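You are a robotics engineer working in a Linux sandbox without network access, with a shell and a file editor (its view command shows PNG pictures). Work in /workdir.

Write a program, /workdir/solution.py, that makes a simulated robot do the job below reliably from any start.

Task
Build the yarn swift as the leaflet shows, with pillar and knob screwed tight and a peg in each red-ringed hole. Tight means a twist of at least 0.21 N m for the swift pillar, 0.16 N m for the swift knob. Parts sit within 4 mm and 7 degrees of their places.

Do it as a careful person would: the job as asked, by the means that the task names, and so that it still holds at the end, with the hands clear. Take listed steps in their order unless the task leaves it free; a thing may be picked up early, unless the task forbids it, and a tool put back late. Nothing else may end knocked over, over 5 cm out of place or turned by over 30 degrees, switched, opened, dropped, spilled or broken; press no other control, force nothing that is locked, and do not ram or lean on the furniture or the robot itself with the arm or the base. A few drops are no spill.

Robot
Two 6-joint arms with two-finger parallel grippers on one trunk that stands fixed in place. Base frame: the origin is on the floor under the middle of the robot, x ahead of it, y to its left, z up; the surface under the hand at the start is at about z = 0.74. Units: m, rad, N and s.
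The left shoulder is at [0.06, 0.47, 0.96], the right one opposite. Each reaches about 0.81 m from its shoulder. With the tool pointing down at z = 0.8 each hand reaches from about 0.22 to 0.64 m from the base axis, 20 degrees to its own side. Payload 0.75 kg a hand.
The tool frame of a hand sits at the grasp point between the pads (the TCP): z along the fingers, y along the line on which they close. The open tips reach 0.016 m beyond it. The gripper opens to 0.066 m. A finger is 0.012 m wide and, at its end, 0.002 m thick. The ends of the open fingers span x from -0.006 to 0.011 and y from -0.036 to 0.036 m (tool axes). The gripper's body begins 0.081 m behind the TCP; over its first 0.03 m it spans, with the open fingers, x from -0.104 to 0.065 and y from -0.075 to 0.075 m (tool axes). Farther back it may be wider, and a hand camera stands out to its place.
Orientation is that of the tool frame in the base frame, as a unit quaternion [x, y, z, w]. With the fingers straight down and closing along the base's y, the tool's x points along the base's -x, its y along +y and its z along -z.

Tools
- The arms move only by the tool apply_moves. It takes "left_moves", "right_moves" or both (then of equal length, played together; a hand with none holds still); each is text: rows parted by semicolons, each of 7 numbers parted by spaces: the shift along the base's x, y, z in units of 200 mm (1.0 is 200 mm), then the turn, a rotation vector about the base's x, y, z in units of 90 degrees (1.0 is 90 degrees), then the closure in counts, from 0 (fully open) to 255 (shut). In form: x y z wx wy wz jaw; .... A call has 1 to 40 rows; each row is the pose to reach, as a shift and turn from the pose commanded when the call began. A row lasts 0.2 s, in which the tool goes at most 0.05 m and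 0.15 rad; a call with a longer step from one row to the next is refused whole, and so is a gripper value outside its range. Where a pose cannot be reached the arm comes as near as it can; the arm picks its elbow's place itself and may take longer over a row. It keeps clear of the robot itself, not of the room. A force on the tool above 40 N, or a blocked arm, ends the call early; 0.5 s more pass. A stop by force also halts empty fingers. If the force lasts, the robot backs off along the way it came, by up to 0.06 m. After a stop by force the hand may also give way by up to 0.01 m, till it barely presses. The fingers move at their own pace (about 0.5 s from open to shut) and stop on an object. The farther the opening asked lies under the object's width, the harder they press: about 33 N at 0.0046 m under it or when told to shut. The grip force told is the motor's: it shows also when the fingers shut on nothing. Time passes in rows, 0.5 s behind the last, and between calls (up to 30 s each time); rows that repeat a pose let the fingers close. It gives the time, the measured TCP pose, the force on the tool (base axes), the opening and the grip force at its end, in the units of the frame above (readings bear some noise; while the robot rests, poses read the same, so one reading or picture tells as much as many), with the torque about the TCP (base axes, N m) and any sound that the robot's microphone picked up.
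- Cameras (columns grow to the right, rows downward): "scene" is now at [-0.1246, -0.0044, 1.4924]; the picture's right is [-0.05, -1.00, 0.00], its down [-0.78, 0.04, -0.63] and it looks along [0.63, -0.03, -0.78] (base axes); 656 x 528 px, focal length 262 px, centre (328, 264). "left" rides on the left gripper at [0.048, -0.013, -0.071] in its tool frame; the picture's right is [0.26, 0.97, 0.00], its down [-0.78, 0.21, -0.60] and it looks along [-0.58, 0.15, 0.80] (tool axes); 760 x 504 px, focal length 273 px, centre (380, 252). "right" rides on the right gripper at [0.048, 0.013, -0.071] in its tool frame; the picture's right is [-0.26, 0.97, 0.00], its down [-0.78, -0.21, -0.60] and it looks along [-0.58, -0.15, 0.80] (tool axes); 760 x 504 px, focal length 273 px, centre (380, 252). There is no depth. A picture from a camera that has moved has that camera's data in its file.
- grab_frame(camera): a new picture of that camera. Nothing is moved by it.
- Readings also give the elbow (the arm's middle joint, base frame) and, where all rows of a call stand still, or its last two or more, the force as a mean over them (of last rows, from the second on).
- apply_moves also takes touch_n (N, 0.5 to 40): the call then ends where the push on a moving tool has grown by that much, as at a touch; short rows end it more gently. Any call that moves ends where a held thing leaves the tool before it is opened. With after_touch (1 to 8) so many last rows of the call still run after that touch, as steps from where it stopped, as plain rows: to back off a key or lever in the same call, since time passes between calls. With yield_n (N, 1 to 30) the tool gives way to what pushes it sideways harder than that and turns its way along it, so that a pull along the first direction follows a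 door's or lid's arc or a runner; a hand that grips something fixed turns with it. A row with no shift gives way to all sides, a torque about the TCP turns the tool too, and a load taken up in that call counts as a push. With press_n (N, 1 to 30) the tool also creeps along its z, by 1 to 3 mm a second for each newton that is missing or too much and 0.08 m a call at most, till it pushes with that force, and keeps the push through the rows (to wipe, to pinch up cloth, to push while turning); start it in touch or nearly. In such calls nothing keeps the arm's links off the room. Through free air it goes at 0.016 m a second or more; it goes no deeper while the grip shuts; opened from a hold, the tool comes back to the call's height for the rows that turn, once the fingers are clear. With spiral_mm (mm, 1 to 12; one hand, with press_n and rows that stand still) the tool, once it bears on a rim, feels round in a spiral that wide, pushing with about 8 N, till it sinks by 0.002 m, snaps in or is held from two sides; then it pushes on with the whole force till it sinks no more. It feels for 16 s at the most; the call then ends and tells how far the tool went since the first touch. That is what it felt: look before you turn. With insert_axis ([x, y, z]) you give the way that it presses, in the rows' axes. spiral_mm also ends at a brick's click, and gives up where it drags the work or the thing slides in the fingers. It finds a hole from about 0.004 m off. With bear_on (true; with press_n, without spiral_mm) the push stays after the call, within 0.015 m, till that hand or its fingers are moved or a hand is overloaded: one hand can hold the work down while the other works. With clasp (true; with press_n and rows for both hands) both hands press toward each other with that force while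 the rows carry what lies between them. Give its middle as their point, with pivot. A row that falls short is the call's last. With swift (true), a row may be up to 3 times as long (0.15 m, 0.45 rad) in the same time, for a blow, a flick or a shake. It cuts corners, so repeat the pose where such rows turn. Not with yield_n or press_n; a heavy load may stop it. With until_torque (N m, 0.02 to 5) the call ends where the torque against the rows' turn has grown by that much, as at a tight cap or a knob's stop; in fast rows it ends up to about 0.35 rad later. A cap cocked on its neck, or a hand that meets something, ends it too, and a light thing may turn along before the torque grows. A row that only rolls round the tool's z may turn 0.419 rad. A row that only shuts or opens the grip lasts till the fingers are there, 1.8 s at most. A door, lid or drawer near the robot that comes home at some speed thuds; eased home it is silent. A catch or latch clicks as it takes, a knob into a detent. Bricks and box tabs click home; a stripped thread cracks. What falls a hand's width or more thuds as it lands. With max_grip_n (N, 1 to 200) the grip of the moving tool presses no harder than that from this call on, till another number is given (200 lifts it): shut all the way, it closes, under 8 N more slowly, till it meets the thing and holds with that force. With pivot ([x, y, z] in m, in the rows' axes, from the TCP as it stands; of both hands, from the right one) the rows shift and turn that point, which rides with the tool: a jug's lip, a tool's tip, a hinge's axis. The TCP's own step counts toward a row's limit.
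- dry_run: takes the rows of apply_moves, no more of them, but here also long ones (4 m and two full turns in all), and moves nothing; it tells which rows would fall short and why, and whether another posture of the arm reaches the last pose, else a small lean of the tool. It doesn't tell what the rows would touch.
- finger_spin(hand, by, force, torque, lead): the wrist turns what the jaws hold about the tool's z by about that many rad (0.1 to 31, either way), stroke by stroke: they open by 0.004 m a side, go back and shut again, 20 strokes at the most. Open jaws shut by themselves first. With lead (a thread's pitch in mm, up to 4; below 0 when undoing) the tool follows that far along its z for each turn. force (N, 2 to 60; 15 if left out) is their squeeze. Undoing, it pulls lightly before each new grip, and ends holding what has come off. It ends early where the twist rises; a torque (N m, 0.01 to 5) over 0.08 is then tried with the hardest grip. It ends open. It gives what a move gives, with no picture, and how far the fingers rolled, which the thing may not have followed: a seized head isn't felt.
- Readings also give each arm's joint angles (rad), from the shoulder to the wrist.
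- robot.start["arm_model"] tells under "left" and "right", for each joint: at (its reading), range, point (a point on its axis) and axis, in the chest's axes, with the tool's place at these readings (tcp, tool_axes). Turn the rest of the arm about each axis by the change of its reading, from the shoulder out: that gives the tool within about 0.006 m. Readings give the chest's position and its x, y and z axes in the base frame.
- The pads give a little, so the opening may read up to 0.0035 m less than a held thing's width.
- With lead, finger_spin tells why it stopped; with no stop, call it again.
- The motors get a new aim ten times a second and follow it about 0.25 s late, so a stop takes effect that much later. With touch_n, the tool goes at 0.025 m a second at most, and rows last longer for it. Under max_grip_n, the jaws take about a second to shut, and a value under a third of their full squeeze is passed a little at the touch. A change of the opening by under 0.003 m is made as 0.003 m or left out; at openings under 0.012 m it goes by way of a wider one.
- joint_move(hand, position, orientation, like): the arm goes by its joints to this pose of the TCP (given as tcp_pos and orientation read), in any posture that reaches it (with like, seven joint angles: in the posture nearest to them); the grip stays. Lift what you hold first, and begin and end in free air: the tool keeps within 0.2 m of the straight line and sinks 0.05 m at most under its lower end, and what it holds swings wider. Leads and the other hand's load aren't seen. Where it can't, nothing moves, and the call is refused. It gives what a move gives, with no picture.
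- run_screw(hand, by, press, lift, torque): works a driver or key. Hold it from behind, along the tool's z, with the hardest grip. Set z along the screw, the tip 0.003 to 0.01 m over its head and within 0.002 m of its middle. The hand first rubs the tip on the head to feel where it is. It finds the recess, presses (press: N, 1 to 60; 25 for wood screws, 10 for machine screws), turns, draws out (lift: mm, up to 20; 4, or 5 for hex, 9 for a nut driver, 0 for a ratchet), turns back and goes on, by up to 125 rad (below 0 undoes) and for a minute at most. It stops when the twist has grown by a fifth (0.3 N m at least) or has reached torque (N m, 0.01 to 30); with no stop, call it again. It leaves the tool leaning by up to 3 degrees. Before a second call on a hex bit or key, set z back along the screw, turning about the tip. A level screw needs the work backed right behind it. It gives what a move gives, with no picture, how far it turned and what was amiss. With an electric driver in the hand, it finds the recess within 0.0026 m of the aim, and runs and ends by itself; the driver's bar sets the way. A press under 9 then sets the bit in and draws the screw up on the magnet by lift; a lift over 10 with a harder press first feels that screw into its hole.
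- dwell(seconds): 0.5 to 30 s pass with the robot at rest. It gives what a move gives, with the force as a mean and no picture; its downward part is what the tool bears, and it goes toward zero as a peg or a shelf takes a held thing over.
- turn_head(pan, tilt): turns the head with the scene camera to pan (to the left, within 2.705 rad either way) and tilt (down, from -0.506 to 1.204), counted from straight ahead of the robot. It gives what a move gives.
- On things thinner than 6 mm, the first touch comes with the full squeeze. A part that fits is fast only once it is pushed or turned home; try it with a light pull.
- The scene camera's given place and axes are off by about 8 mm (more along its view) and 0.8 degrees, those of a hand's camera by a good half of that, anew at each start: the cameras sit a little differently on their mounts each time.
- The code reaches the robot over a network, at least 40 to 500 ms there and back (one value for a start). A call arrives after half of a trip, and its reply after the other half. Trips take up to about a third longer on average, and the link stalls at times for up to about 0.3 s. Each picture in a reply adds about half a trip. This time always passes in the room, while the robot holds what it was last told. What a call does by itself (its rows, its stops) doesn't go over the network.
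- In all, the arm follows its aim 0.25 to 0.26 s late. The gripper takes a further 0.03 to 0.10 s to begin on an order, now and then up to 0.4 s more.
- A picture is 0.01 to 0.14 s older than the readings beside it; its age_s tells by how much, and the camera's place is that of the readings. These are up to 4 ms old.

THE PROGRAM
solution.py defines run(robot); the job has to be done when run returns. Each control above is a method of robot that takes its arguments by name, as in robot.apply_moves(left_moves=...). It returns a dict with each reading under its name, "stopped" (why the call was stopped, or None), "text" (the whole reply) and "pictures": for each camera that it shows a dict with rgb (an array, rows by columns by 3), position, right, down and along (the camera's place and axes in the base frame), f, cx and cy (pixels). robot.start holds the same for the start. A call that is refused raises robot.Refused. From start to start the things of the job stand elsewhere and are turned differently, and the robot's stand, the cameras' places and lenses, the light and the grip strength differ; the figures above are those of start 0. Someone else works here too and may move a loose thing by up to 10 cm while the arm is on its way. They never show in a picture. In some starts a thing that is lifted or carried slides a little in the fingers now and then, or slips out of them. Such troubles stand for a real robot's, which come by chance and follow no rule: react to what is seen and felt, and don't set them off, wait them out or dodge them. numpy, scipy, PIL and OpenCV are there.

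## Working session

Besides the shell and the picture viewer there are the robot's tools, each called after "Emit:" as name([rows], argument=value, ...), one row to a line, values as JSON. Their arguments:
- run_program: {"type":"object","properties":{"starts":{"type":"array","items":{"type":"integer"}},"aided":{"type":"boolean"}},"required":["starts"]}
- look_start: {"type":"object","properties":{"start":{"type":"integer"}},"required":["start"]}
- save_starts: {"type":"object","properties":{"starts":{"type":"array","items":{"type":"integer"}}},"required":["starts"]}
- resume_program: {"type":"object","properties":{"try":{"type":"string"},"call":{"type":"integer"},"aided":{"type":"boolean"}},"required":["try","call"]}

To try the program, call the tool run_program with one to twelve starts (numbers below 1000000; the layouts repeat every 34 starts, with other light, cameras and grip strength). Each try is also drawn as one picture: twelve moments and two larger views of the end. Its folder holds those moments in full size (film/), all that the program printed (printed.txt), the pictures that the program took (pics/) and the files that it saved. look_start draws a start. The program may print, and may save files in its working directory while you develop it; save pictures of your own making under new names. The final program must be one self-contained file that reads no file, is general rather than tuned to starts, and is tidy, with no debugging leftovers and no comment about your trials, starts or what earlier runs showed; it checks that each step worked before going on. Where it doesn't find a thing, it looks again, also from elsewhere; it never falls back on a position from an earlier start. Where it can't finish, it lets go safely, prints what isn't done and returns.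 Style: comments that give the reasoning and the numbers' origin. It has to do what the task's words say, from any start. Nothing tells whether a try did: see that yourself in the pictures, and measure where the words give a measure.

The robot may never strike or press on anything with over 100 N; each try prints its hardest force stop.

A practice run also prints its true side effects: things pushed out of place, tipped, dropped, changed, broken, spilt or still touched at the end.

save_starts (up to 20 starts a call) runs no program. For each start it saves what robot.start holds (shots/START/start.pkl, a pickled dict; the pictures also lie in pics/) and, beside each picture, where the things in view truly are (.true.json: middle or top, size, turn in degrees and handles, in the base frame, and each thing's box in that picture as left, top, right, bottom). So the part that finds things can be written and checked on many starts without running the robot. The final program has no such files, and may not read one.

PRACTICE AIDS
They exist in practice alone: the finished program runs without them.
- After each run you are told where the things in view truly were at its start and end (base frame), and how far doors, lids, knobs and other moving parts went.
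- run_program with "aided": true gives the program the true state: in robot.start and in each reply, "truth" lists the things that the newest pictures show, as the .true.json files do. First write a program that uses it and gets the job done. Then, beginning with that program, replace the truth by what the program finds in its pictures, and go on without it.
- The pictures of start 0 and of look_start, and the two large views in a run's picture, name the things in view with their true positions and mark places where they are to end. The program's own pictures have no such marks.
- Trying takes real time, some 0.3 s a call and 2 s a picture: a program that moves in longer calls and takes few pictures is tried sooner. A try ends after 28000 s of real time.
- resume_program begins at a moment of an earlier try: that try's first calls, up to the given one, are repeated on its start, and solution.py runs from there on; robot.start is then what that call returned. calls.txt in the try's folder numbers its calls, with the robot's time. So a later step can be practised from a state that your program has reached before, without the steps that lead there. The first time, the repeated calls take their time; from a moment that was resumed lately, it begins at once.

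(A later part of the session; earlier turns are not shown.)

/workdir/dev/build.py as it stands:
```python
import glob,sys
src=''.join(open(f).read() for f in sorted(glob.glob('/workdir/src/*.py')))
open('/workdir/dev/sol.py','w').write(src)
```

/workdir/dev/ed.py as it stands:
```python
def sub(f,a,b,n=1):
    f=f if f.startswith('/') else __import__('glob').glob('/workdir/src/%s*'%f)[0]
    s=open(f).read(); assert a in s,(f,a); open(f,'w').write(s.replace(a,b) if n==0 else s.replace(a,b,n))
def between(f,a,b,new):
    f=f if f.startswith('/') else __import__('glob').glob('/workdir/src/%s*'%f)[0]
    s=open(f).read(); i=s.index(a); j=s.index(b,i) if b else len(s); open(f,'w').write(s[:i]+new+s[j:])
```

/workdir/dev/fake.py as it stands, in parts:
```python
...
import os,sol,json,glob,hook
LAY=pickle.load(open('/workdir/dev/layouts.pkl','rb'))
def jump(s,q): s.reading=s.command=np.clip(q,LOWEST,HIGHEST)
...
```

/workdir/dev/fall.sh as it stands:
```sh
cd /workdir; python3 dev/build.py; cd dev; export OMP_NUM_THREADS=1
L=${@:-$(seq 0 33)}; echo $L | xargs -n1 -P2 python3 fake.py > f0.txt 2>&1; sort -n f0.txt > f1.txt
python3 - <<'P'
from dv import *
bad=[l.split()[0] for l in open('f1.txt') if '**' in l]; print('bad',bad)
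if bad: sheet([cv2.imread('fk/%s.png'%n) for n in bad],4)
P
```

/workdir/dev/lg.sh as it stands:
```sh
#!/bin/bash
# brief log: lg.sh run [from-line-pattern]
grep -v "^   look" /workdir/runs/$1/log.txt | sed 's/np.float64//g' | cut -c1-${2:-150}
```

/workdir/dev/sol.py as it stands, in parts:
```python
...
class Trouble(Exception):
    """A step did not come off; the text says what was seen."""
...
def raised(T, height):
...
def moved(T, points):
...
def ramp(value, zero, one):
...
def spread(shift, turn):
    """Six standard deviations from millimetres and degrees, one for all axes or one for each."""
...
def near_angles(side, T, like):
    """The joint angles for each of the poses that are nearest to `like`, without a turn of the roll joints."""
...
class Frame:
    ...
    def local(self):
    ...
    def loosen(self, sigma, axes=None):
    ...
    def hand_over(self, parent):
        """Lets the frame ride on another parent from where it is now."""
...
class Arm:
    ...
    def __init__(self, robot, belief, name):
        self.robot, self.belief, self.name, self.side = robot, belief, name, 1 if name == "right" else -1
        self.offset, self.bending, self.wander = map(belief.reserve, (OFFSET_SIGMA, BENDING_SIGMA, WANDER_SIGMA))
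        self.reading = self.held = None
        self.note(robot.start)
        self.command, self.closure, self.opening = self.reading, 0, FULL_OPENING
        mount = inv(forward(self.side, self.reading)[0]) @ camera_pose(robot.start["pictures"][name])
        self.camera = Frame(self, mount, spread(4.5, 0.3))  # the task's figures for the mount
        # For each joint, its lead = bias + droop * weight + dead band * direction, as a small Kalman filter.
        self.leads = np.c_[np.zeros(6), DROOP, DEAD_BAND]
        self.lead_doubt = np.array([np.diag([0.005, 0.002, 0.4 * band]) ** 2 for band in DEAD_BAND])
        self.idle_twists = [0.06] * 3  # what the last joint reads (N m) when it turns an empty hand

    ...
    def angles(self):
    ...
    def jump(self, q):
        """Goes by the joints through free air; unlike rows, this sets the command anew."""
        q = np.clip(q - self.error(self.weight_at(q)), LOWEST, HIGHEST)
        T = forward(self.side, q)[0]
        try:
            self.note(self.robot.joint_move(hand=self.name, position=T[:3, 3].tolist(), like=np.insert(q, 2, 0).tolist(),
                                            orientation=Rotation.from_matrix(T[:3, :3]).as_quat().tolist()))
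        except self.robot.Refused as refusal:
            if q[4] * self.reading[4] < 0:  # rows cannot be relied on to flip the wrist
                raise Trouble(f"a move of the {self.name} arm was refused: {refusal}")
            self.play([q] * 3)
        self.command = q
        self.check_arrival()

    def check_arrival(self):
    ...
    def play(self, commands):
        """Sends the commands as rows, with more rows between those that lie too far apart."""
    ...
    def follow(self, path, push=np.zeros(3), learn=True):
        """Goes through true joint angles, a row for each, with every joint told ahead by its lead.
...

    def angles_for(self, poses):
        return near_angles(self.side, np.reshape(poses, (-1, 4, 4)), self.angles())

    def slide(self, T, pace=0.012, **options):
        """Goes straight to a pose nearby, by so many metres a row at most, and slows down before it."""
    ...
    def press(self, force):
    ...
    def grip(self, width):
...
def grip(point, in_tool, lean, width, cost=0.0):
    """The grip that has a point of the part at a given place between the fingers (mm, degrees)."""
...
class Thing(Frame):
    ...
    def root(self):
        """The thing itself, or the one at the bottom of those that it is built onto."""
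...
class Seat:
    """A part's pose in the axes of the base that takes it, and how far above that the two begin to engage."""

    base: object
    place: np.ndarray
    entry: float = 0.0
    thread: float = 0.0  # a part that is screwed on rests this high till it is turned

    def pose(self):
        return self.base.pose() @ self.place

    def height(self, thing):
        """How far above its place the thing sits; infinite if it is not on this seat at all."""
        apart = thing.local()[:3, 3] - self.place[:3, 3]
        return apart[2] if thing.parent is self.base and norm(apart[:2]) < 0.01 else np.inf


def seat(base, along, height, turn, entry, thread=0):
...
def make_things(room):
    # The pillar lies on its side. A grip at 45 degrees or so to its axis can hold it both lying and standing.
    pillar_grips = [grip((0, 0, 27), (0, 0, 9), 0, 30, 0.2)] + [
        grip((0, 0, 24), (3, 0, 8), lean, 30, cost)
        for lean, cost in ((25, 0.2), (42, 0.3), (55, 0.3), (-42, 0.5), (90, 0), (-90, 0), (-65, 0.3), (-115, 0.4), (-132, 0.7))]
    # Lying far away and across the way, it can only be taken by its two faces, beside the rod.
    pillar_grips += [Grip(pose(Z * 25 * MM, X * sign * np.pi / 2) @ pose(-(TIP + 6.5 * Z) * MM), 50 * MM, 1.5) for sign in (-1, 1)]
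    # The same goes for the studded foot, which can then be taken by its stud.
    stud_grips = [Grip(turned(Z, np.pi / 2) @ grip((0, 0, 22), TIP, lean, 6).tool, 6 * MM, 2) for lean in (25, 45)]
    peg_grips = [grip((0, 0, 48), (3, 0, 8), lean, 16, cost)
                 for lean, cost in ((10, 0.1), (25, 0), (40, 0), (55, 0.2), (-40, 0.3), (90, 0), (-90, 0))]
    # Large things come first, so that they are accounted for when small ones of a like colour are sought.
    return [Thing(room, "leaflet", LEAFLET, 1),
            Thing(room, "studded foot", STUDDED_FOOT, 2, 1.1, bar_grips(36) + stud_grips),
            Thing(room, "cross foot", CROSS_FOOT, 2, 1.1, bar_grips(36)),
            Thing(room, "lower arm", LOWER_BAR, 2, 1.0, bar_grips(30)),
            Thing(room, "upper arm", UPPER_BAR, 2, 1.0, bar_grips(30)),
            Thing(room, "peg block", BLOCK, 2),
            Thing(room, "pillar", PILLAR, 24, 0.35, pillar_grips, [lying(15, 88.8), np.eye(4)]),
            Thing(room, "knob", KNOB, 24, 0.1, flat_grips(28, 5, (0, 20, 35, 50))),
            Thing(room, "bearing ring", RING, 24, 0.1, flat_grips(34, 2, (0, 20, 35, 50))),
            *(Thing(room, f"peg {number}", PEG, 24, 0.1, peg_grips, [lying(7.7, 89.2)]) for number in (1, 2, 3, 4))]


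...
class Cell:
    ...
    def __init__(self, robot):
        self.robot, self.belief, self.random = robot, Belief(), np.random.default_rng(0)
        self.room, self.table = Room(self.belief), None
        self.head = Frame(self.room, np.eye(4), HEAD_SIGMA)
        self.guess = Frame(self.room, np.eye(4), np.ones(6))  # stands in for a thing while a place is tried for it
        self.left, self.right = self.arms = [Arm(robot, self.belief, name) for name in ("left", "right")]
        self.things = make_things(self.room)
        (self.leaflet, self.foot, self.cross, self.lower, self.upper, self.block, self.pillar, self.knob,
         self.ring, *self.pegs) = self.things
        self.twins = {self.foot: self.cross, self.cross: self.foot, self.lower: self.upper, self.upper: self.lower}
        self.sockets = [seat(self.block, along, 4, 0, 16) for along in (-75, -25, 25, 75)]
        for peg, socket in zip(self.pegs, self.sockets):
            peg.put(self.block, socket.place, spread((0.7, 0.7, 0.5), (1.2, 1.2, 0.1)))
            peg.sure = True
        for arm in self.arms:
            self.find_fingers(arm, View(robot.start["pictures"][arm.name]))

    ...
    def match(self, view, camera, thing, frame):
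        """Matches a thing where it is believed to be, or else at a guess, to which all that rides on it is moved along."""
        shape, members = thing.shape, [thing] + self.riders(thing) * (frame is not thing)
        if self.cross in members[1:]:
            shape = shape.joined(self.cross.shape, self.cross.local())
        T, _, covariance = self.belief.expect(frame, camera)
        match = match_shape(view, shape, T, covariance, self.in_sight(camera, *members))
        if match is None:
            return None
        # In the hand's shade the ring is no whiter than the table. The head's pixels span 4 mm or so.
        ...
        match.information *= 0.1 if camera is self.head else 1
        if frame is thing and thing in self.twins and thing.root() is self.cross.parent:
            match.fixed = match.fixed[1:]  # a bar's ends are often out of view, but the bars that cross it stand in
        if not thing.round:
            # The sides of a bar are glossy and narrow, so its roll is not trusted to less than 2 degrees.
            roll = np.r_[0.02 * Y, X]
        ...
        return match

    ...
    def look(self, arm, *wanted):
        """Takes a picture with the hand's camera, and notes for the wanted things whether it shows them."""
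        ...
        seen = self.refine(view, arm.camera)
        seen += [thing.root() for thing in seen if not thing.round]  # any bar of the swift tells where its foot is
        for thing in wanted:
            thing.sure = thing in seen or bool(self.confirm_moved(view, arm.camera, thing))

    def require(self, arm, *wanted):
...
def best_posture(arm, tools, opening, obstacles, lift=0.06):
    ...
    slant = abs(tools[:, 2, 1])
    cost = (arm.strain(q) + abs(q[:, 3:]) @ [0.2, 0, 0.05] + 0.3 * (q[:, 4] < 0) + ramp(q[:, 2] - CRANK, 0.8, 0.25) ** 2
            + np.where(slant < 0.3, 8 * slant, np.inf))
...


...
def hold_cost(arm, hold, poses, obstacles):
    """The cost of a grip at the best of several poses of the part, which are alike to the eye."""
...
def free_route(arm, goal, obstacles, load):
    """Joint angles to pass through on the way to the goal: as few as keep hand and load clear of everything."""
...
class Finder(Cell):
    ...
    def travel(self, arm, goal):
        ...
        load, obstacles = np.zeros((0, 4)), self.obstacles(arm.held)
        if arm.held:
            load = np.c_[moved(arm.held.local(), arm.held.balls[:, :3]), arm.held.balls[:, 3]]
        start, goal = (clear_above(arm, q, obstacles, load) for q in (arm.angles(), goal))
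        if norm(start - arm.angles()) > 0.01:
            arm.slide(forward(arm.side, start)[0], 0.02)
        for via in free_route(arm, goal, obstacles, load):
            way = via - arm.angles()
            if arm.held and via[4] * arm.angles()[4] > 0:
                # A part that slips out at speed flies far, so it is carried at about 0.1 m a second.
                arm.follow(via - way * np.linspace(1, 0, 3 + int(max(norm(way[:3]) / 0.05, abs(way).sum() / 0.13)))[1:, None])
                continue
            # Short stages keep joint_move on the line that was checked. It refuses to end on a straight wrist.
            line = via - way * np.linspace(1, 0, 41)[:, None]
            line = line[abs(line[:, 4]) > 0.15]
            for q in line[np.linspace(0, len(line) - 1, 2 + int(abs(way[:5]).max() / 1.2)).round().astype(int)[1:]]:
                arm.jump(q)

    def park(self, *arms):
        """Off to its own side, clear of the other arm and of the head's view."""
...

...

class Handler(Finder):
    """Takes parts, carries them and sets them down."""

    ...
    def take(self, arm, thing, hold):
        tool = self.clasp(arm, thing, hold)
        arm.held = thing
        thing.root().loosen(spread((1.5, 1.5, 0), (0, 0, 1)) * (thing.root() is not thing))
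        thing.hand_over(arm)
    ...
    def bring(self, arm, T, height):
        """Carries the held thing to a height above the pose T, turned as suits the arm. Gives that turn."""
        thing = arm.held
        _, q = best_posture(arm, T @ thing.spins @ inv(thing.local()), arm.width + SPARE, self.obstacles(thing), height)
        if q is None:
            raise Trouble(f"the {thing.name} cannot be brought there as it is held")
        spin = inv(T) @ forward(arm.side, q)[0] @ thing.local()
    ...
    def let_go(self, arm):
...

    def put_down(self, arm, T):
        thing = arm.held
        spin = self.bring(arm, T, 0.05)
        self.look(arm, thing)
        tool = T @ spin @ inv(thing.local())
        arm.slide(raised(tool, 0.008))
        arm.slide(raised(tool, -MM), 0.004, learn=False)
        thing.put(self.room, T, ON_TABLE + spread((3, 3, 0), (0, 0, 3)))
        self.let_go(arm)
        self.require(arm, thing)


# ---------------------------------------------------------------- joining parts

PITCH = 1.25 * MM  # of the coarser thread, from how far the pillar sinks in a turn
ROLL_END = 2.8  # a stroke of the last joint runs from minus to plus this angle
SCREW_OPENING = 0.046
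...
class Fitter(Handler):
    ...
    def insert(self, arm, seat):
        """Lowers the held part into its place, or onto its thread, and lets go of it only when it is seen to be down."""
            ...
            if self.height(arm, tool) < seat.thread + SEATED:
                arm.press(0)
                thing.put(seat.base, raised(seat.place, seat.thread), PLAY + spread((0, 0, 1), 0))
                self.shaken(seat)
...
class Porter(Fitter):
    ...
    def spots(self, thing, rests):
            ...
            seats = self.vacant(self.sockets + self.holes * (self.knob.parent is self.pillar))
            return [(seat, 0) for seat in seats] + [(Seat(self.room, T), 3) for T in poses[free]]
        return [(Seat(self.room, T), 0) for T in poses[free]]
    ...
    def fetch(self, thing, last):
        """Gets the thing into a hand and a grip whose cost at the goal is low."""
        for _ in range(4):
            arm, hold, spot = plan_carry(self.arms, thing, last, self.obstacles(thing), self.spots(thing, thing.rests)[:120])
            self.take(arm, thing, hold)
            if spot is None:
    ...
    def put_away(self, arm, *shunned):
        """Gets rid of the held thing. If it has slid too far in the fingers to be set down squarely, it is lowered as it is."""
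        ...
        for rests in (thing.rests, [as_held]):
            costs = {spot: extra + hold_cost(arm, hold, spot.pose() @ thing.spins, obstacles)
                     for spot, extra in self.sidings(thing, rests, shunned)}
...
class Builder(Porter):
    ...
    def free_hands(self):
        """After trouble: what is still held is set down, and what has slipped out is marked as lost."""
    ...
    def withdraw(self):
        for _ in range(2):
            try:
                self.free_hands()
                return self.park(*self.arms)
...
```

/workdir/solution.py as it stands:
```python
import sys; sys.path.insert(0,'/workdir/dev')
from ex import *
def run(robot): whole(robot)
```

```bash
cd /workdir && cat > /tmp/e4.py <<'P'
import sys; sys.path.insert(0,'/workdir/dev')
from ed import *
sub('50','            peg.sure = True\n','            peg.found = peg.sure = True\n')
sub('50','''        if frame is thing and thing in self.twins and thing.root() is self.cross.parent:
            match.fixed = match.fixed[1:]  # a bar's ends are often out of view, but the bars that cross it stand in
''','''        if frame is thing and (thing is self.block or thing in self.twins and thing.root() is self.cross.parent):
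            match.fixed = match.fixed[1:]  # the ends are often out of view, but pegs or crossing bars stand in
        elif frame is thing and thing.shape.paint == GREEN:
            match.fixed += 0.15  # the notch's edges are faint in the dark green
''')
sub('50','''        seen += [thing.root() for thing in seen if not thing.round]  # any bar of the swift tells where its foot is
''','''        # Any bar of the swift tells where its foot is, and a bar tells where the one is that crosses it.
        seen += [thing.root() for thing in seen if not thing.round]
        seen += [twin for bar, twin in self.twins.items() if bar in seen and bar.root() is twin.root()]
''')
# wrist flips
between('65','        for via in free_route(arm, goal, obstacles, load):','    def park(','''        for via in free_route(arm, goal, obstacles, load):
            q = arm.angles()
            if via[4] * q[4] < 0:
                # joint_move takes the wrist past straight only if the roll joints keep still meanwhile.
                before, after = q + np.outer(ramp(np.sign(q[4]) * np.array([0.2, -0.2]), q[4], via[4]), via - q)
                after[3::2] = before[3::2]
                arm.cruise(before)
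                arm.jump(after)
            arm.cruise(via)

''')
sub('40','''    def angles_for(self, poses):''','''    def cruise(self, q):
        """Goes along the straight line of joint angles. Short stages keep joint_move on it.

        A part that slips out at speed flies far, so a load is carried by rows, at about 0.1 m a second."""
        start, way = self.angles(), abs(q - self.angles())
        if self.held:
            return self.follow(np.linspace(start, q, 3 + int(max(norm(way[:3]) / 0.05, way.sum() / 0.13)))[1:])
        for stage in np.linspace(start, q, 2 + int(way[:5].max() / 1.2))[1:]:
            self.jump(stage)

    def angles_for(self, poses):''')
sub('40','''        except self.robot.Refused as refusal:
            if q[4] * self.reading[4] < 0:  # rows cannot be relied on to flip the wrist
                raise Trouble(f"a move of the {self.name} arm was refused: {refusal}")
            self.play([q] * 3)
        self.command = q
        self.check_arrival()
''','''        except self.robot.Refused:
            self.play([q] * 3)
        self.command = near_angles(self.side, T[None], self.reading)[0]
        self.check_arrival()
        if abs(self.command - q).max() > 1:
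            raise Trouble(f"the {self.name} wrist ended up the other way round")
''')
sub('40','self.reading = self.held = None','self.reading = self.held = self.hold = None')
sub('60','0.3 * (q[:, 4] < 0)','0.8 * (q[:, 4] < 0)')
# peg grips
sub('45','''    peg_grips = [grip((0, 0, 48), (3, 0, 8), lean, 16, cost)
                 for lean, cost in ((10, 0.1), (25, 0), (40, 0), (55, 0.2), (-40, 0.3), (90, 0), (-90, 0))]
''','''    peg_grips = [grip((0, 0, 48), (3, 0, depth), lean, 16, cost) for lean, depth, cost in
                 ((10, 8, 0.1), (25, 8, 0), (40, 8, 0), (55, 10, 0.2), (-40, 8, 0.3), (-55, 10, 0.4), (-90, 9, 0))]
''')
# set down
sub('70','arm.held = thing\n','arm.held, arm.hold = thing, hold\n')
between('70','    def put_down(self, arm, T):',None,'''    def put_down(self, arm, T):
        thing = arm.held
        spin = self.bring(arm, raised(T, LEEWAY), 0.05)
        self.look(arm, thing)
        tool = T @ spin @ inv(thing.local())
        arm.slide(raised(tool, 0.008))
        arm.slide(raised(tool, -MM), 0.004, learn=False)
        thing.hand_over(self.room)
        thing.loosen(spread((3, 3, 6), (6, 6, 3)))
        for point in np.vstack([np.eye(3), np.zeros(3)]) * 0.03:
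            thing.pin(point, Z, moved(T @ spin, point)[2], 0.1 * MM)
        self.let_go(arm)
        self.require(arm, thing)


''')
sub('70','''class Handler(Finder):''','''LEEWAY = 2 * MM  # a part may be let go this far above the table, if the fingers reach a little below it


class Handler(Finder):''')
sub('80','costs = {spot: extra + hold_cost(arm, hold, spot.pose() @ thing.spins, obstacles)','costs = {spot: extra + hold_cost(arm, hold, raised(spot.pose(), LEEWAY) @ thing.spins, obstacles)')
# vary after failures
sub('45','''till it is turned

    def pose(self):''','''till it is turned
    failures: int = 0

    def pose(self):''')
sub('75','''        thing = arm.held
        for _ in range(3):
''','''        thing = arm.held
        seat.failures += 1
        for _ in range(3):
''')
sub('75','''                arm.press(0)
                thing.put(seat.base, raised(seat.place, seat.thread)''','''                seat.failures = 0
                arm.press(0)
                thing.put(seat.base, raised(seat.place, seat.thread)''')
sub('80','[(seat, 0) for seat in seats]','[(seat, 4 * seat.failures) for seat in seats]')
sub('80','''            if arm.held:
                self.put_away(arm)
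''','''            if arm.held:
                arm.hold.cost += 0.5  # another grip may do better
                self.put_away(arm)
''')
sub('80','''        for _ in range(2):
            try:
                self.free_hands()''','''        for _ in range(4):
            try:
                self.free_hands()''')
P
python3 /tmp/e4.py; (bash dev/fall.sh 3 25 2 16 > /tmp/f.txt; cut -c1-330 dev/f1.txt); grep -n "def pin" -A6 src/30*
```

```text
2 27s hub [ 0.42 -0.22] -> [ 0.42 -0.22] Rcross+0 Lpillar-115(3.6)~14 Lpillar+55 Rpillar+42 Rring+20 Rlower+0 Rupper+0 Lknob+0 Rknob+20 Rp2+10 Rp3+10 Rp4+25 Lp1+40
3 20s hub [ 0.57 -0.14] -> [ 0.47 -0.1 ] Rknob+0 Rfoot+0~8 Rcross+0 Lpillar-42 Lp2+55 Lring+20 Rring+20 Rlower+0 Rupper+0 Rknob+0 Lp2+55 Lp3+25 Rp3+25 Lp4+40 Lp1+25
16 16s hub [ 0.62 -0.12] -> [ 0.47 -0.1 ] Rknob+0 Rfoot+0(2.2) Rcross+0 Lpillar+55 Lring+35 Rlower+0 Rupper+0 Rknob+0 Lp3+10 Rp3+25 Lp1+55 Lp2+40 Lp4+25
25 19s hub [0.55 0.1 ] -> [ 0.47 -0.08] Rlower+0 Lfoot+20 Rcross+0 Lp2+55 Lpillar+42(2.3) Lring+35 Rlower+0 Rupper+0 Lknob+35 Lp2-90 Rp2+25 Lp1+55 Lp3+25 Lp4+25
387:    def pin(self, point, direction, value, sigma):
388-        """Tells the filter how far along one of the parent's directions a point of the frame lies."""
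389-        T, rows = self.belief.relative(self, self.parent)
390-        own = direction @ T[:3, :3]
391-        self.belief.measure(np.r_[own, np.cross(point, own)][None] @ rows, [value - direction @ moved(T, point)], [sigma])
392-
393-
```

Emit:
run_program(starts=[71,93,104,45,46,48,49,51,52,53,61,62])

```text
start 71: the program ran to its end; ended at 1313 s after 781 calls; force stops 0; side effects: none; picture: runs/037_start71/film.png
truly, at the start (base frame, m): studded swift foot middle [0.574, -0.142, 0.757], turned 132.0 degrees; cross foot middle [0.557, -0.505, 0.751], turned -3.0 degrees; bearing ring middle [0.643, 0.207, 0.744], turned -27.0 degrees; swift arm middle [0.611, -0.58, 0.749], turned -175.0 degrees; swift arm middle [0.565, -0.331, 0.749], turned 21.0 degrees; yarn peg middle [0.572, 0.28, 0.793], turned -94.0 degrees; yarn peg middle [0.568, 0.231, 0.793], turned -94.0 degrees; yarn peg middle [0.564, 0.181, 0.793], turned -94.0 degrees; yarn peg middle [0.56, 0.131, 0.793], turned -94.0 degrees; swift pillar middle [0.452, 0.328, 0.756], turned 114.0 degrees; swift knob middle [0.343, -0.067, 0.752], turned 122.0 degrees
truly, at the end (base frame, m): studded swift foot middle [0.442, -0.111, 0.757], turned -105.0 degrees; cross foot middle [0.442, -0.111, 0.751], turned 165.0 degrees; swift arm middle [0.441, -0.11, 0.83], turned -61.0 degrees; swift arm middle [0.441, -0.111, 0.83], turned 30.0 degrees; yarn peg middle [0.342, -0.167, 0.872], turned 164.0 degrees; yarn peg middle [0.497, -0.21, 0.872], turned -151.0 degrees; yarn peg middle [0.54, -0.054, 0.872], turned 177.0 degrees; yarn peg middle [0.385, -0.011, 0.872], turned -117.0 degrees; swift pillar middle [0.442, -0.111, 0.807], turned 87.0 degrees; swift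 knob middle [0.442, -0.111, 0.852], turned 38.0 degrees
Trouble: the right arm did not get there: stopped in row 8 (right hand): the held thing left the tool; the commanded pose is now the measured one.
Done: the feet crossed.
Done: the pillar screwed tight.
Done: the ring put on.
Done: the lower arm put on.
Done: the upper arm put on.
Done: the knob screwed tight.
Done: the arms set to their angle.
Trouble: the left camera does not show the peg 2 where it should be.
Done: the pegs put in.
Done: the arms' angle checked.
The yarn swift is built.

start 93: the program ran to its end; ended at 1069 s after 752 calls; force stops 0; side effects: none; picture: runs/037_start93/film.png
truly, at the start (base frame, m): 
truly, at the end (base frame, m): studded swift foot middle [0.455, -0.088, 0.757], turned 96.0 degrees; cross foot middle [0.455, -0.088, 0.751], turned -173.0 degrees; swift arm middle [0.455, -0.088, 0.83], turned 141.0 degrees; swift arm middle [0.455, -0.088, 0.83], turned 51.0 degrees; yarn peg middle [0.384, -0.177, 0.872], turned -25.0 degrees; yarn peg middle [0.543, -0.16, 0.872], turned -45.0 degrees; yarn peg middle [0.526, 0.001, 0.872], turned -38.0 degrees; yarn peg middle [0.367, -0.016, 0.872], turned 108.0 degrees; swift pillar middle [0.455, -0.088, 0.807], turned 100.0 degrees; swift knob middle [0.455, -0.088, 0.852], turned -88.0 degrees
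Done: the feet crossed.
Done: the pillar screwed tight.
Done: the ring put on.
Done: the lower arm put on.
Done: the upper arm put on.
Done: the knob screwed tight.
Done: the arms set to their angle.
Trouble: the left camera does not show the peg 4 where it should be.
Done: the pegs put in.
Done: the arms' angle checked.
The yarn swift is built.

start 104: the program ran to its end; ended at 970 s after 669 calls; force stops 0; side effects: none; picture: runs/037_start104/film.png
truly, at the start (base frame, m): studded swift foot middle [0.425, -0.216, 0.757], turned -14.0 degrees; cross foot middle [0.451, -0.554, 0.751], turned -5.0 degrees; bearing ring middle [0.522, -0.069, 0.744], turned -150.0 degrees; swift arm middle [0.422, -0.411, 0.749], turned 1.0 degrees; swift arm middle [0.453, -0.487, 0.749], turned 3.0 degrees; yarn peg middle [0.414, 0.1, 0.793], turned -125.0 degrees; yarn peg middle [0.386, 0.059, 0.793], turned -125.0 degrees; yarn peg middle [0.357, 0.018, 0.793], turned -125.0 degrees; yarn peg middle [0.329, -0.024, 0.793], turned -125.0 degrees; swift pillar middle [0.631, 0.206, 0.756], turned 158.0 degrees; swift knob middle [0.353, 0.187, 0.752], turned 122.0 degrees; peg block middle [0.372, 0.038, 0.75], turned -125.0 degrees
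truly, at the end (base frame, m): studded swift foot middle [0.386, -0.245, 0.757], turned -75.0 degrees; cross foot middle [0.386, -0.245, 0.751], turned 16.0 degrees; bearing ring middle [0.386, -0.245, 0.816], turned 170.0 degrees; swift arm middle [0.385, -0.245, 0.83], turned -30.0 degrees; swift arm middle [0.386, -0.245, 0.83], turned 61.0 degrees; yarn peg middle [0.441, -0.146, 0.872], turned -139.0 degrees; yarn peg middle [0.485, -0.301, 0.872], turned -164.0 degrees; yarn peg middle [0.33, -0.345, 0.872], turned -152.0 degrees; yarn peg middle [0.286, -0.189, 0.872], turned -133.0 degrees; swift pillar middle [0.386, -0.245, 0.807], turned 49.0 degrees; swift knob middle [0.386, -0.245, 0.852], turned 94.0 degrees
Done: the feet crossed.
Trouble: the left camera does not show the pillar where it should be.
Done: the pillar screwed tight.
Done: the ring put on.
Done: the lower arm put on.
Done: the upper arm put on.
Done: the knob screwed tight.
Done: the arms set to their angle.
Done: the pegs put in.
Done: the arms' angle checked.
The yarn swift is built.

start 45: the program ran to its end; ended at 1060 s after 619 calls; force stops 0; side effects: none; picture: runs/037_start45/film.png
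truly, at the start (base frame, m): 
truly, at the end (base frame, m): studded swift foot middle [0.412, -0.126, 0.757], turned -102.0 degrees; cross foot middle [0.412, -0.126, 0.751], turned -12.0 degrees; swift arm middle [0.412, -0.125, 0.83], turned 122.0 degrees; swift arm middle [0.412, -0.125, 0.83], turned 32.0 degrees; yarn peg middle [0.508, -0.064, 0.872], turned -28.0 degrees; yarn peg middle [0.351, -0.029, 0.872], turned -88.0 degrees; yarn peg middle [0.316, -0.186, 0.872], turned 155.0 degrees; yarn peg middle [0.473, -0.221, 0.872], turned 21.0 degrees; swift pillar middle [0.412, -0.126, 0.807], turned -49.0 degrees; swift knob middle [0.412, -0.126, 0.852], turned -42.0 degrees
Done: the feet crossed.
Done: the pillar screwed tight.
Done: the ring put on.
Done: the lower arm put on.
Done: the upper arm put on.
Done: the knob screwed tight.
Done: the arms set to their angle.
Done: the pegs put in.
Done: the arms' angle checked.
The yarn swift is built.

start 46: the program ran to its end; ended at 932 s after 630 calls; force stops 0; side effects: none; picture: runs/037_start46/film.png
truly, at the start (base frame, m): 
truly, at the end (base frame, m): studded swift foot middle [0.358, -0.101, 0.757], turned -37.0 degrees; cross foot middle [0.358, -0.101, 0.751], turned 53.0 degrees; swift arm middle [0.359, -0.101, 0.83], turned -172.0 degrees; swift arm middle [0.359, -0.101, 0.83], turned 98.0 degrees; yarn peg middle [0.375, -0.214, 0.872], turned -38.0 degrees; yarn peg middle [0.246, -0.117, 0.872], turned -69.0 degrees; yarn peg middle [0.342, 0.012, 0.872], turned 112.0 degrees; yarn peg middle [0.471, -0.085, 0.872], turned 131.0 degrees; swift pillar middle [0.358, -0.101, 0.807], turned 165.0 degrees; swift knob middle [0.358, -0.101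, 0.852], turned -8.0 degrees; peg block middle [0.385, 0.304, 0.75], turned -98.0 degrees
Done: the feet crossed.
Done: the pillar screwed tight.
Done: the ring put on.
Done: the lower arm put on.
Done: the upper arm put on.
Done: the knob screwed tight.
Done: the arms set to their angle.
Done: the pegs put in.
Done: the arms' angle checked.
The yarn swift is built.

start 48: the program ran to its end; ended at 670 s after 416 calls; force stops 0; side effects: none; picture: runs/037_start48/film.png
truly, at the start (base frame, m): 
truly, at the end (base frame, m): studded swift foot middle [0.365, -0.03, 0.757], turned -180.0 degrees; cross foot middle [0.366, -0.029, 0.751], turned 91.0 degrees; swift arm middle [0.365, -0.029, 0.83], turned 44.0 degrees; swift arm middle [0.366, -0.029, 0.83], turned 134.0 degrees; yarn peg middle [0.462, 0.314, 0.793], turned -58.0 degrees; yarn peg middle [0.488, 0.272, 0.793], turned -58.0 degrees; yarn peg middle [0.515, 0.229, 0.793], turned -58.0 degrees; yarn peg middle [0.542, 0.187, 0.793], turned -58.0 degrees; swift pillar middle [0.365, -0.03, 0.807], turned -53.0 degrees; swift knob middle [0.538, 0.097, 0.752], turned 140.0 degrees; peg block middle [0.502, 0.25, 0.75], turned -58.0 degrees
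Done: the feet crossed.
Done: the pillar screwed tight.
Done: the ring put on.
Done: the lower arm put on.
Done: the upper arm put on.
Trouble: no hand can take the peg 4 where it has to go.
Trouble: no hand can take the peg 4 where it has to go.
Trouble: no hand can take the peg 4 where it has to go.
Trouble: no hand can take the peg 4 where it has to go.
Trouble: no hand can take the peg 4 where it has to go.
Trouble: no hand can take the peg 4 where it has to go.
Trouble: no hand can take the peg 4 where it has to go.
Trouble: no hand can take the peg 4 where it has to go.
Not done: the knob screwed tight, the arms set to their angle, the pegs put in, the arms' angle checked.

start 49: the program ran to its end; ended at 1145 s after 637 calls; force stops 0; side effects: none; picture: runs/037_start49/film.png
truly, at the start (base frame, m): studded swift foot middle [0.45, -0.11, 0.757], turned 175.0 degrees; cross foot middle [0.523, -0.361, 0.751], turned 5.0 degrees; bearing ring middle [0.534, 0.002, 0.744], turned -114.0 degrees; swift arm middle [0.466, -0.21, 0.749], turned 8.0 degrees; swift arm middle [0.447, -0.286, 0.749], turned 2.0 degrees; yarn peg middle [0.521, 0.486, 0.793], turned -123.0 degrees; yarn peg middle [0.494, 0.444, 0.793], turned -123.0 degrees; yarn peg middle [0.467, 0.402, 0.793], turned -123.0 degrees; yarn peg middle [0.439, 0.36, 0.793], turned -123.0 degrees; swift pillar middle [0.455, 0.03, 0.756], turned 122.0 degrees; swift knob middle [0.273, 0.419, 0.752], turned 135.0 degrees; peg block middle [0.48, 0.423, 0.75], turned -123.0 degrees
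truly, at the end (base frame, m): studded swift foot middle [0.36, -0.064, 0.757], turned -154.0 degrees; cross foot middle [0.36, -0.064, 0.751], turned 116.0 degrees; swift arm middle [0.36, -0.064, 0.83], turned 68.0 degrees; swift arm middle [0.36, -0.064, 0.83], turned -22.0 degrees; yarn peg middle [0.465, -0.107, 0.872], turned -62.0 degrees; yarn peg middle [0.316, -0.169, 0.872], turned -54.0 degrees; yarn peg middle [0.404, 0.041, 0.872], turned -41.0 degrees; yarn peg middle [0.255, -0.021, 0.872], turned 52.0 degrees; swift pillar middle [0.36, -0.064, 0.807], turned 138.0 degrees; swift knob middle [0.36, -0.064, 0.852], turned -41.0 degrees; peg block middle [0.48, 0.423, 0.75], turned -124.0 degrees
Done: the feet crossed.
Done: the pillar screwed tight.
Done: the ring put on.
Done: the lower arm put on.
Done: the upper arm put on.
Done: the knob screwed tight.
Done: the arms set to their angle.
Done: the pegs put in.
Done: the arms' angle checked.
The yarn swift is built.

start 51: the program ran to its end; ended at 877 s after 648 calls; force stops 0; side effects: none; picture: runs/037_start51/film.png
truly, at the start (base frame, m): 
truly, at the end (base frame, m): studded swift foot middle [0.345, -0.11, 0.757], turned -135.0 degrees; cross foot middle [0.345, -0.11, 0.751], turned 135.0 degrees; swift arm middle [0.345, -0.11, 0.83], turned 88.0 degrees; swift arm middle [0.345, -0.11, 0.83], turned -3.0 degrees; yarn peg middle [0.231, -0.104, 0.872], turned -76.0 degrees; yarn peg middle [0.349, 0.004, 0.872], turned -105.0 degrees; yarn peg middle [0.459, -0.116, 0.872], turned -168.0 degrees; yarn peg middle [0.34, -0.224, 0.872], turned -142.0 degrees; swift pillar middle [0.345, -0.11, 0.807], turned 97.0 degrees; swift knob middle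 [0.345, -0.11, 0.852], turned -174.0 degrees
Done: the feet crossed.
Done: the pillar screwed tight.
Done: the ring put on.
Done: the lower arm put on.
Done: the upper arm put on.
Done: the knob screwed tight.
Done: the arms set to their angle.
Done: the pegs put in.
Done: the arms' angle checked.
The yarn swift is built.

start 52: the program ran to its end; ended at 672 s after 422 calls; force stops 0; side effects: none; picture: runs/037_start52/film.png
truly, at the start (base frame, m): 
truly, at the end (base frame, m): studded swift foot middle [0.397, -0.086, 0.757], turned -91.0 degrees; cross foot middle [0.397, -0.085, 0.751], turned -1.0 degrees; swift arm middle [0.397, -0.086, 0.83], turned -47.0 degrees; swift arm middle [0.397, -0.086, 0.83], turned 43.0 degrees; yarn peg middle [0.386, 0.324, 0.793], turned -59.0 degrees; yarn peg middle [0.412, 0.281, 0.793], turned -59.0 degrees; yarn peg middle [0.437, 0.237, 0.793], turned -59.0 degrees; yarn peg middle [0.462, 0.194, 0.793], turned -59.0 degrees; swift pillar middle [0.397, -0.086, 0.807], turned 151.0 degrees; swift knob middle [0.261, 0.04, 0.752], turned -19.0 degrees; peg block middle [0.424, 0.259, 0.75], turned -59.0 degrees
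Done: the feet crossed.
Done: the pillar screwed tight.
Done: the ring put on.
Done: the lower arm put on.
Done: the upper arm put on.
Trouble: no hand can take the knob where it has to go.
Trouble: no hand can take the knob where it has to go.
Trouble: no hand can take the knob where it has to go.
Trouble: no hand can take the knob where it has to go.
Trouble: no hand can take the knob where it has to go.
Trouble: no hand can take the knob where it has to go.
Trouble: no hand can take the knob where it has to go.
Trouble: no hand can take the knob where it has to go.
Not done: the knob screwed tight, the arms set to their angle, the pegs put in, the arms' angle checked.

start 53: the program ran to its end; ended at 1145 s after 699 calls; force stops 0; side effects: none; picture: runs/037_start53/film.png
truly, at the start (base frame, m): studded swift foot middle [0.504, -0.14, 0.757], turned -117.0 degrees; cross foot middle [0.61, -0.5, 0.751], turned 2.0 degrees; bearing ring middle [0.361, 0.051, 0.744], turned 77.0 degrees; swift arm middle [0.662, -0.327, 0.749], turned -13.0 degrees; swift arm middle [0.558, -0.414, 0.749], turned 2.0 degrees; yarn peg middle [0.521, 0.26, 0.793], turned -84.0 degrees; yarn peg middle [0.527, 0.21, 0.793], turned -84.0 degrees; yarn peg middle [0.532, 0.16, 0.793], turned -84.0 degrees; yarn peg middle [0.538, 0.111, 0.793], turned -84.0 degrees; swift pillar middle [0.437, 0.063, 0.756], turned 61.0 degrees; swift knob middle [0.716, 0.323, 0.752], turned 116.0 degrees; peg block middle [0.529, 0.185, 0.75], turned -84.0 degrees
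truly, at the end (base frame, m): studded swift foot middle [0.416, -0.138, 0.757], turned 58.0 degrees; cross foot middle [0.416, -0.138, 0.751], turned -32.0 degrees; swift arm middle [0.416, -0.138, 0.83], turned 100.0 degrees; swift arm middle [0.416, -0.138, 0.83], turned 9.0 degrees; yarn peg middle [0.303, -0.157, 0.872], turned -22.0 degrees; yarn peg middle [0.528, -0.119, 0.872], turned -172.0 degrees; yarn peg middle [0.436, -0.251, 0.872], turned 56.0 degrees; yarn peg middle [0.396, -0.026, 0.872], turned -93.0 degrees; swift pillar middle [0.416, -0.138, 0.807], turned 52.0 degrees; swift knob middle [0.416, -0.138, 0.852], turned 66.0 degrees
Done: the feet crossed.
Done: the pillar screwed tight.
Trouble: the right camera does not show the bearing ring where it should be.
Done: the ring put on.
Done: the lower arm put on.
Done: the upper arm put on.
Done: the knob screwed tight.
Done: the arms set to their angle.
Done: the pegs put in.
Done: the arms' angle checked.
The yarn swift is built.

start 61: the program ran to its end; ended at 979 s after 645 calls; force stops 0; side effects: none; picture: runs/037_start61/film.png
truly, at the start (base frame, m): 
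truly, at the end (base frame, m): studded swift foot middle [0.403, -0.272, 0.757], turned -127.0 degrees; cross foot middle [0.403, -0.272, 0.751], turned -37.0 degrees; bearing ring middle [0.403, -0.272, 0.816], turned 176.0 degrees; swift arm middle [0.403, -0.271, 0.83], turned 98.0 degrees; swift arm middle [0.403, -0.271, 0.83], turned 8.0 degrees; yarn peg middle [0.387, -0.158, 0.872], turned -9.0 degrees; yarn peg middle [0.29, -0.288, 0.872], turned 167.0 degrees; yarn peg middle [0.418, -0.384, 0.872], turned 69.0 degrees; yarn peg middle [0.515, -0.255, 0.872], turned -128.0 degrees; swift pillar middle [0.403, -0.272, 0.807], turned 17.0 degrees; swift knob middle [0.403, -0.272, 0.852], turned -152.0 degrees
Done: the feet crossed.
Done: the pillar screwed tight.
Done: the ring put on.
Done: the lower arm put on.
Done: the upper arm put on.
Done: the knob screwed tight.
Done: the arms set to their angle.
Done: the pegs put in.
Done: the arms' angle checked.
The yarn swift is built.

start 62: the program ran to its end; ended at 1158 s after 712 calls; force stops 0; side effects: swift arm1 is still touched; picture: runs/037_start62/film.png
truly, at the start (base frame, m): studded swift foot middle [0.492, -0.204, 0.757], turned -150.0 degrees; cross foot middle [0.413, -0.528, 0.751], turned -6.0 degrees; bearing ring middle [0.458, 0.317, 0.744], turned -102.0 degrees; swift arm middle [0.397, -0.339, 0.749], turned 4.0 degrees; swift arm middle [0.44, -0.422, 0.749], turned -2.0 degrees; yarn peg middle [0.354, 0.243, 0.793], turned -62.0 degrees; yarn peg middle [0.377, 0.199, 0.793], turned -62.0 degrees; yarn peg middle [0.4, 0.154, 0.793], turned -62.0 degrees; yarn peg middle [0.423, 0.11, 0.793], turned -62.0 degrees; swift pillar middle [0.309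, 0.352, 0.756], turned 77.0 degrees; swift knob middle [0.429, -0.014, 0.752], turned -54.0 degrees; peg block middle [0.388, 0.176, 0.75], turned -62.0 degrees
truly, at the end (base frame, m): studded swift foot middle [0.299, -0.189, 0.758], turned 159.0 degrees; cross foot middle [0.3, -0.189, 0.752], turned 69.0 degrees; bearing ring middle [0.299, -0.189, 0.818], turned -29.0 degrees; swift arm middle [0.3, -0.189, 0.832], turned 21.0 degrees; swift arm middle [0.3, -0.189, 0.832], turned 110.0 degrees; yarn peg middle [0.41, -0.148, 0.866], turned -1.0 degrees; yarn peg middle [0.265, -0.081, 0.875], turned 94.0 degrees; yarn peg middle [0.197, -0.228, 0.883], turned 35.0 degrees; yarn peg middle [0.342, -0.295, 0.873], turned 19.0 degrees; swift pillar middle [0.3, -0.189, 0.808], turned 80.0 degrees; swift knob middle [0.301, -0.189, 0.853], turned -12.0 degrees
Trouble: the right arm did not get there: stopped in row 5 (right hand): the held thing left the tool; the commanded pose is now the measured one.
Done: the feet crossed.
Done: the pillar screwed tight.
Done: the ring put on.
Trouble: the right arm did not get there: stopped in row 8 (right hand): the held thing left the tool; the commanded pose is now the measured one.
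Done: the lower arm put on.
Done: the upper arm put on.
Done: the knob screwed tight.
Done: the arms set to their angle.
Done: the pegs put in.
Done: the arms' angle checked.
The yarn swift is built.
```

```bash
cd /workdir; for r in runs/037_*; do echo $r $(stat -c %y $r/solution.py | cut -c12-19) $(stat -c %y $r/rec.pkl | cut -c12-19); done; export OMP_NUM_THREADS=1; (for s in 48 52 71 93 104 53; do python3 dev/relog.py 037_start$s; done > /tmp/rl1.txt 2>&1 &) ; time python3 dev/relog.py 037_start62; dev/lg.sh 037_start62 130 | grep -v "stroke\|sunk\|lined\|checkpoint"
```

```text
runs/037_start104 14:32:56 15:15:01
runs/037_start45 14:32:59 15:17:40
runs/037_start46 14:32:32 15:13:21
runs/037_start48 14:33:25 14:58:04
runs/037_start49 14:33:28 15:19:54
runs/037_start51 14:32:57 15:12:16
runs/037_start52 14:32:32 14:57:14
runs/037_start53 14:33:27 15:19:58
runs/037_start61 14:32:32 15:15:10
runs/037_start62 14:33:26 15:43:50
runs/037_start71 14:32:58 15:25:33
runs/037_start93 14:32:29 15:18:20
037_start62
Trouble: the right arm did not get there: stopped in row 5 (right hand): the held thing left the tool; the commanded pose is now the measured one.
Trouble: the right arm did not get there: stopped in row 8 (right hand): the held thing left the tool; the commanded pose is now the measured one.
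The yarn swift is built.
>> find #5 t=7 studded foot
>> find #8 t=13 cross foot
>> find #11 t=18 lower arm
>> find #14 t=23 upper arm
>> find #17 t=26 peg block
>> find #22 t=33 pillar
>> find #25 t=39 knob
>> find #29 t=45 bearing ring
   site [ 0.32 -0.16] 157 foot studded foot at [ 495.5 -208.2  739.8] yaw 29.9 tilt 0.0
>> clasp #33 t=51 right studded foot grip(lean 0 at [34.  0. 22.])
   shut 35.2 miss [ 0.6  0.4  0.3  2.5 -0.3 -1.4]
   !! call 42 apply_moves stopped in row 5 (right hand): the held thing left the tool; the commanded pose is now the measured one 
Trouble: the right arm did not get there: stopped in row 5 (right hand): the held thing left the tool; the commanded pose is now t
>> free_hands #42 t=79 
>> find #47 t=86 studded foot
   site [ 0.32 -0.16] 157 foot studded foot at [ 496.4 -207.6  739.9] yaw -149.6 tilt 0.0
>> clasp #50 t=90 right studded foot grip(lean 0 at [34.  0. 22.])
   shut 35.2 miss [ 1.2  0.3  0.5 -1.3 -0.  -2.5]
>> put_down #59 t=116 right T[ 322. -162.  740.] z[0. 0. 1.]
>> clasp #66 t=132 right cross foot grip(lean 0 at [34.  0. 22.])
   shut 35.2 miss [-0.4  1.   0.2  1.6 -3.9 -0.4]
>> insert #75 t=145 right seat(studded foot [ 322. -162.  740.])
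   inserted [('cross', (0.1))]
Done: the feet crossed.
>> clasp #98 t=181 left pillar grip(lean -42 at [ 8.  0. 28.])
   shut 28.5 miss [-0.1  0.7  0.5  2.8  3.4 -0.1]
>> insert #109 t=198 left seat(studded foot [ 323. -160.  762.])
   inserted [('cross', (-21.7)), ('pillar', (4.5))]
   regrip #146 right h 4.60 w 30.4 idle 4 yaw 157.2
   regrip #158 right h 3.88 w 30.4 idle 4 yaw 157.6
   regrip #170 right h 3.13 w 30.4 idle 2 yaw 156.9
   regrip #182 right h 2.42 w 30.4 idle 5 yaw 157.1
   regrip #195 right h 1.53 w 30.4 idle 3 yaw 156.4
   tighten True 39 39
Done: the pillar screwed tight.
>> clasp #208 t=374 left bearing ring grip(lean 35 at [-6.  0. 19.])
   shut 32.3 miss [-1.2  0.  -0.2  1.4  3.4 -1.2]
>> insert #217 t=387 left seat(pillar [ 318. -165.  813.])
   inserted [('ring', (0.8))]
Done: the ring put on.
>> clasp #243 t=433 right lower arm grip(lean 0 at [34.  0. 22.])
   shut 29.1 miss [-0.2  0.4  0.8  0.4 -2.7  2.3]
   !! call 251 apply_moves stopped in row 8 (right hand): the held thing left the tool; the commanded pose is now the measured one
Trouble: the right arm did not get there: stopped in row 8 (right hand): the held thing left the tool; the commanded pose is now t
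>> free_hands #251 t=446 
>> find #256 t=453 lower arm
>> clasp #259 t=457 right lower arm grip(lean 0 at [34.  0. 22.])
   shut 29.1 miss [ 0.7  0.6 -0.1 -0.6 -1.4  4.7]
>> insert #268 t=470 right seat(pillar [ 318. -164.  821.])
   inserted [('lower', (2.1)), ('ring', (-8.2))]
Done: the lower arm put on.
>> clasp #311 t=534 right upper arm grip(lean 0 at [34.  0. 22.])
   shut 29.1 miss [-0.8  0.6  0.5  0.8 -0.2 -1.6]
>> insert #320 t=546 right seat(lower arm [ 317. -164.  824.])
   inserted [('upper', (0.1))]
Done: the upper arm put on.
>> clasp #344 t=581 right knob grip(lean 0 at [-0.  0. 20.])
   shut 25.0 miss [ 0.3  0.4  2.4 -2.5  0.3 -3.8]
>> insert #356 t=598 right seat(pillar [ 318. -164.  840.])
   inserted [('lower', (-17.3)), ('knob', (4.1)), ('ring', (-27.2))]
   regrip #378 right h 4.67 w 25.9 idle 6 yaw 156.1
   regrip #391 right h 4.37 w 25.3 idle 5 yaw 156.1
   regrip #406 right h 3.34 w 25.6 idle 12 yaw 155.2
   regrip #420 right h 2.39 w 25.6 idle 2 yaw 154.8
   regrip #435 right h 1.55 w 25.9 idle 6 yaw 154.6
   regrip #455 right h 0.74 w 25.3 idle 8 yaw 153.8
   regrip #487 right h -0.15 w 25.9 idle 5 yaw 153.7
   tighten False 17 20 21 25 20 32 19
   regrip #508 right h -0.33 w 25.9 idle 3 yaw 154.7
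   tighten False 22 22 22 19 23 27 26
   regrip #524 right h -0.34 w 26.9 idle 9 yaw 156.0
   tighten True 19 29 39 40
Done: the knob screwed tight.
>> find #539 t=859 studded foot
>> turn_arms #543 t=864 
>> find #543 t=864 lower arm
>> clasp #546 t=868 right lower arm grip(lean 0 at [113.   0.  22.])
   shut 29.4 miss [ 0.1 -0.3  1.1  3.   2.6 -0.3]
>> find #556 t=885 lower arm
   arms at 42.6
Done: the arms set to their angle.
>> find #561 t=891 studded foot
>> clasp #565 t=896 left peg 1 grip(lean 55 at [-6.  0. 56.])
   shut 14.4 miss [ 0.8 -0.4 -1.7 -0.7  4.7 -1.4]
>> insert #579 t=917 left seat(lower arm [ 409. -151.  817.])
   inserted [('p1', (0.9))]
>> clasp #601 t=964 left peg 3 grip(lean 55 at [-6.  0. 56.])
   shut 14.4 miss [-0.4  0.4 -0.3  1.6  4.  -3.1]
>> insert #616 t=986 left seat(lower arm [ 197. -232.  834.])
   inserted [('p3', (0.5))]
>> clasp #632 t=1022 right peg 4 grip(lean 40 at [-3.  0. 56.])
   shut 14.4 miss [ 0.1  0.8 -1.   1.5  2.1 -4.5]
>> insert #647 t=1045 right seat(upper arm [ 341. -299.  825.])
   inserted [('p4', (0.4))]
>> clasp #663 t=1077 left peg 2 grip(lean 25 at [-1.  0. 57.])
   shut 14.4 miss [ 0.2 -0.   0.8  4.  -3.2 -2.2]
>> insert #676 t=1098 left seat(upper arm [265. -84. 826.])
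   inserted [('p2', (-0.5))]
Done: the pegs put in.
>> find #701 t=1143 studded foot
>> turn_arms #705 t=1148 
>> find #705 t=1148 lower arm
   arms at 42.2
Done: the arms' angle checked.
>> free_hands #709 t=1153 
The yarn swift is built.
real	1m16.659s
user	1m13.712s
sys	0m2.068s
```

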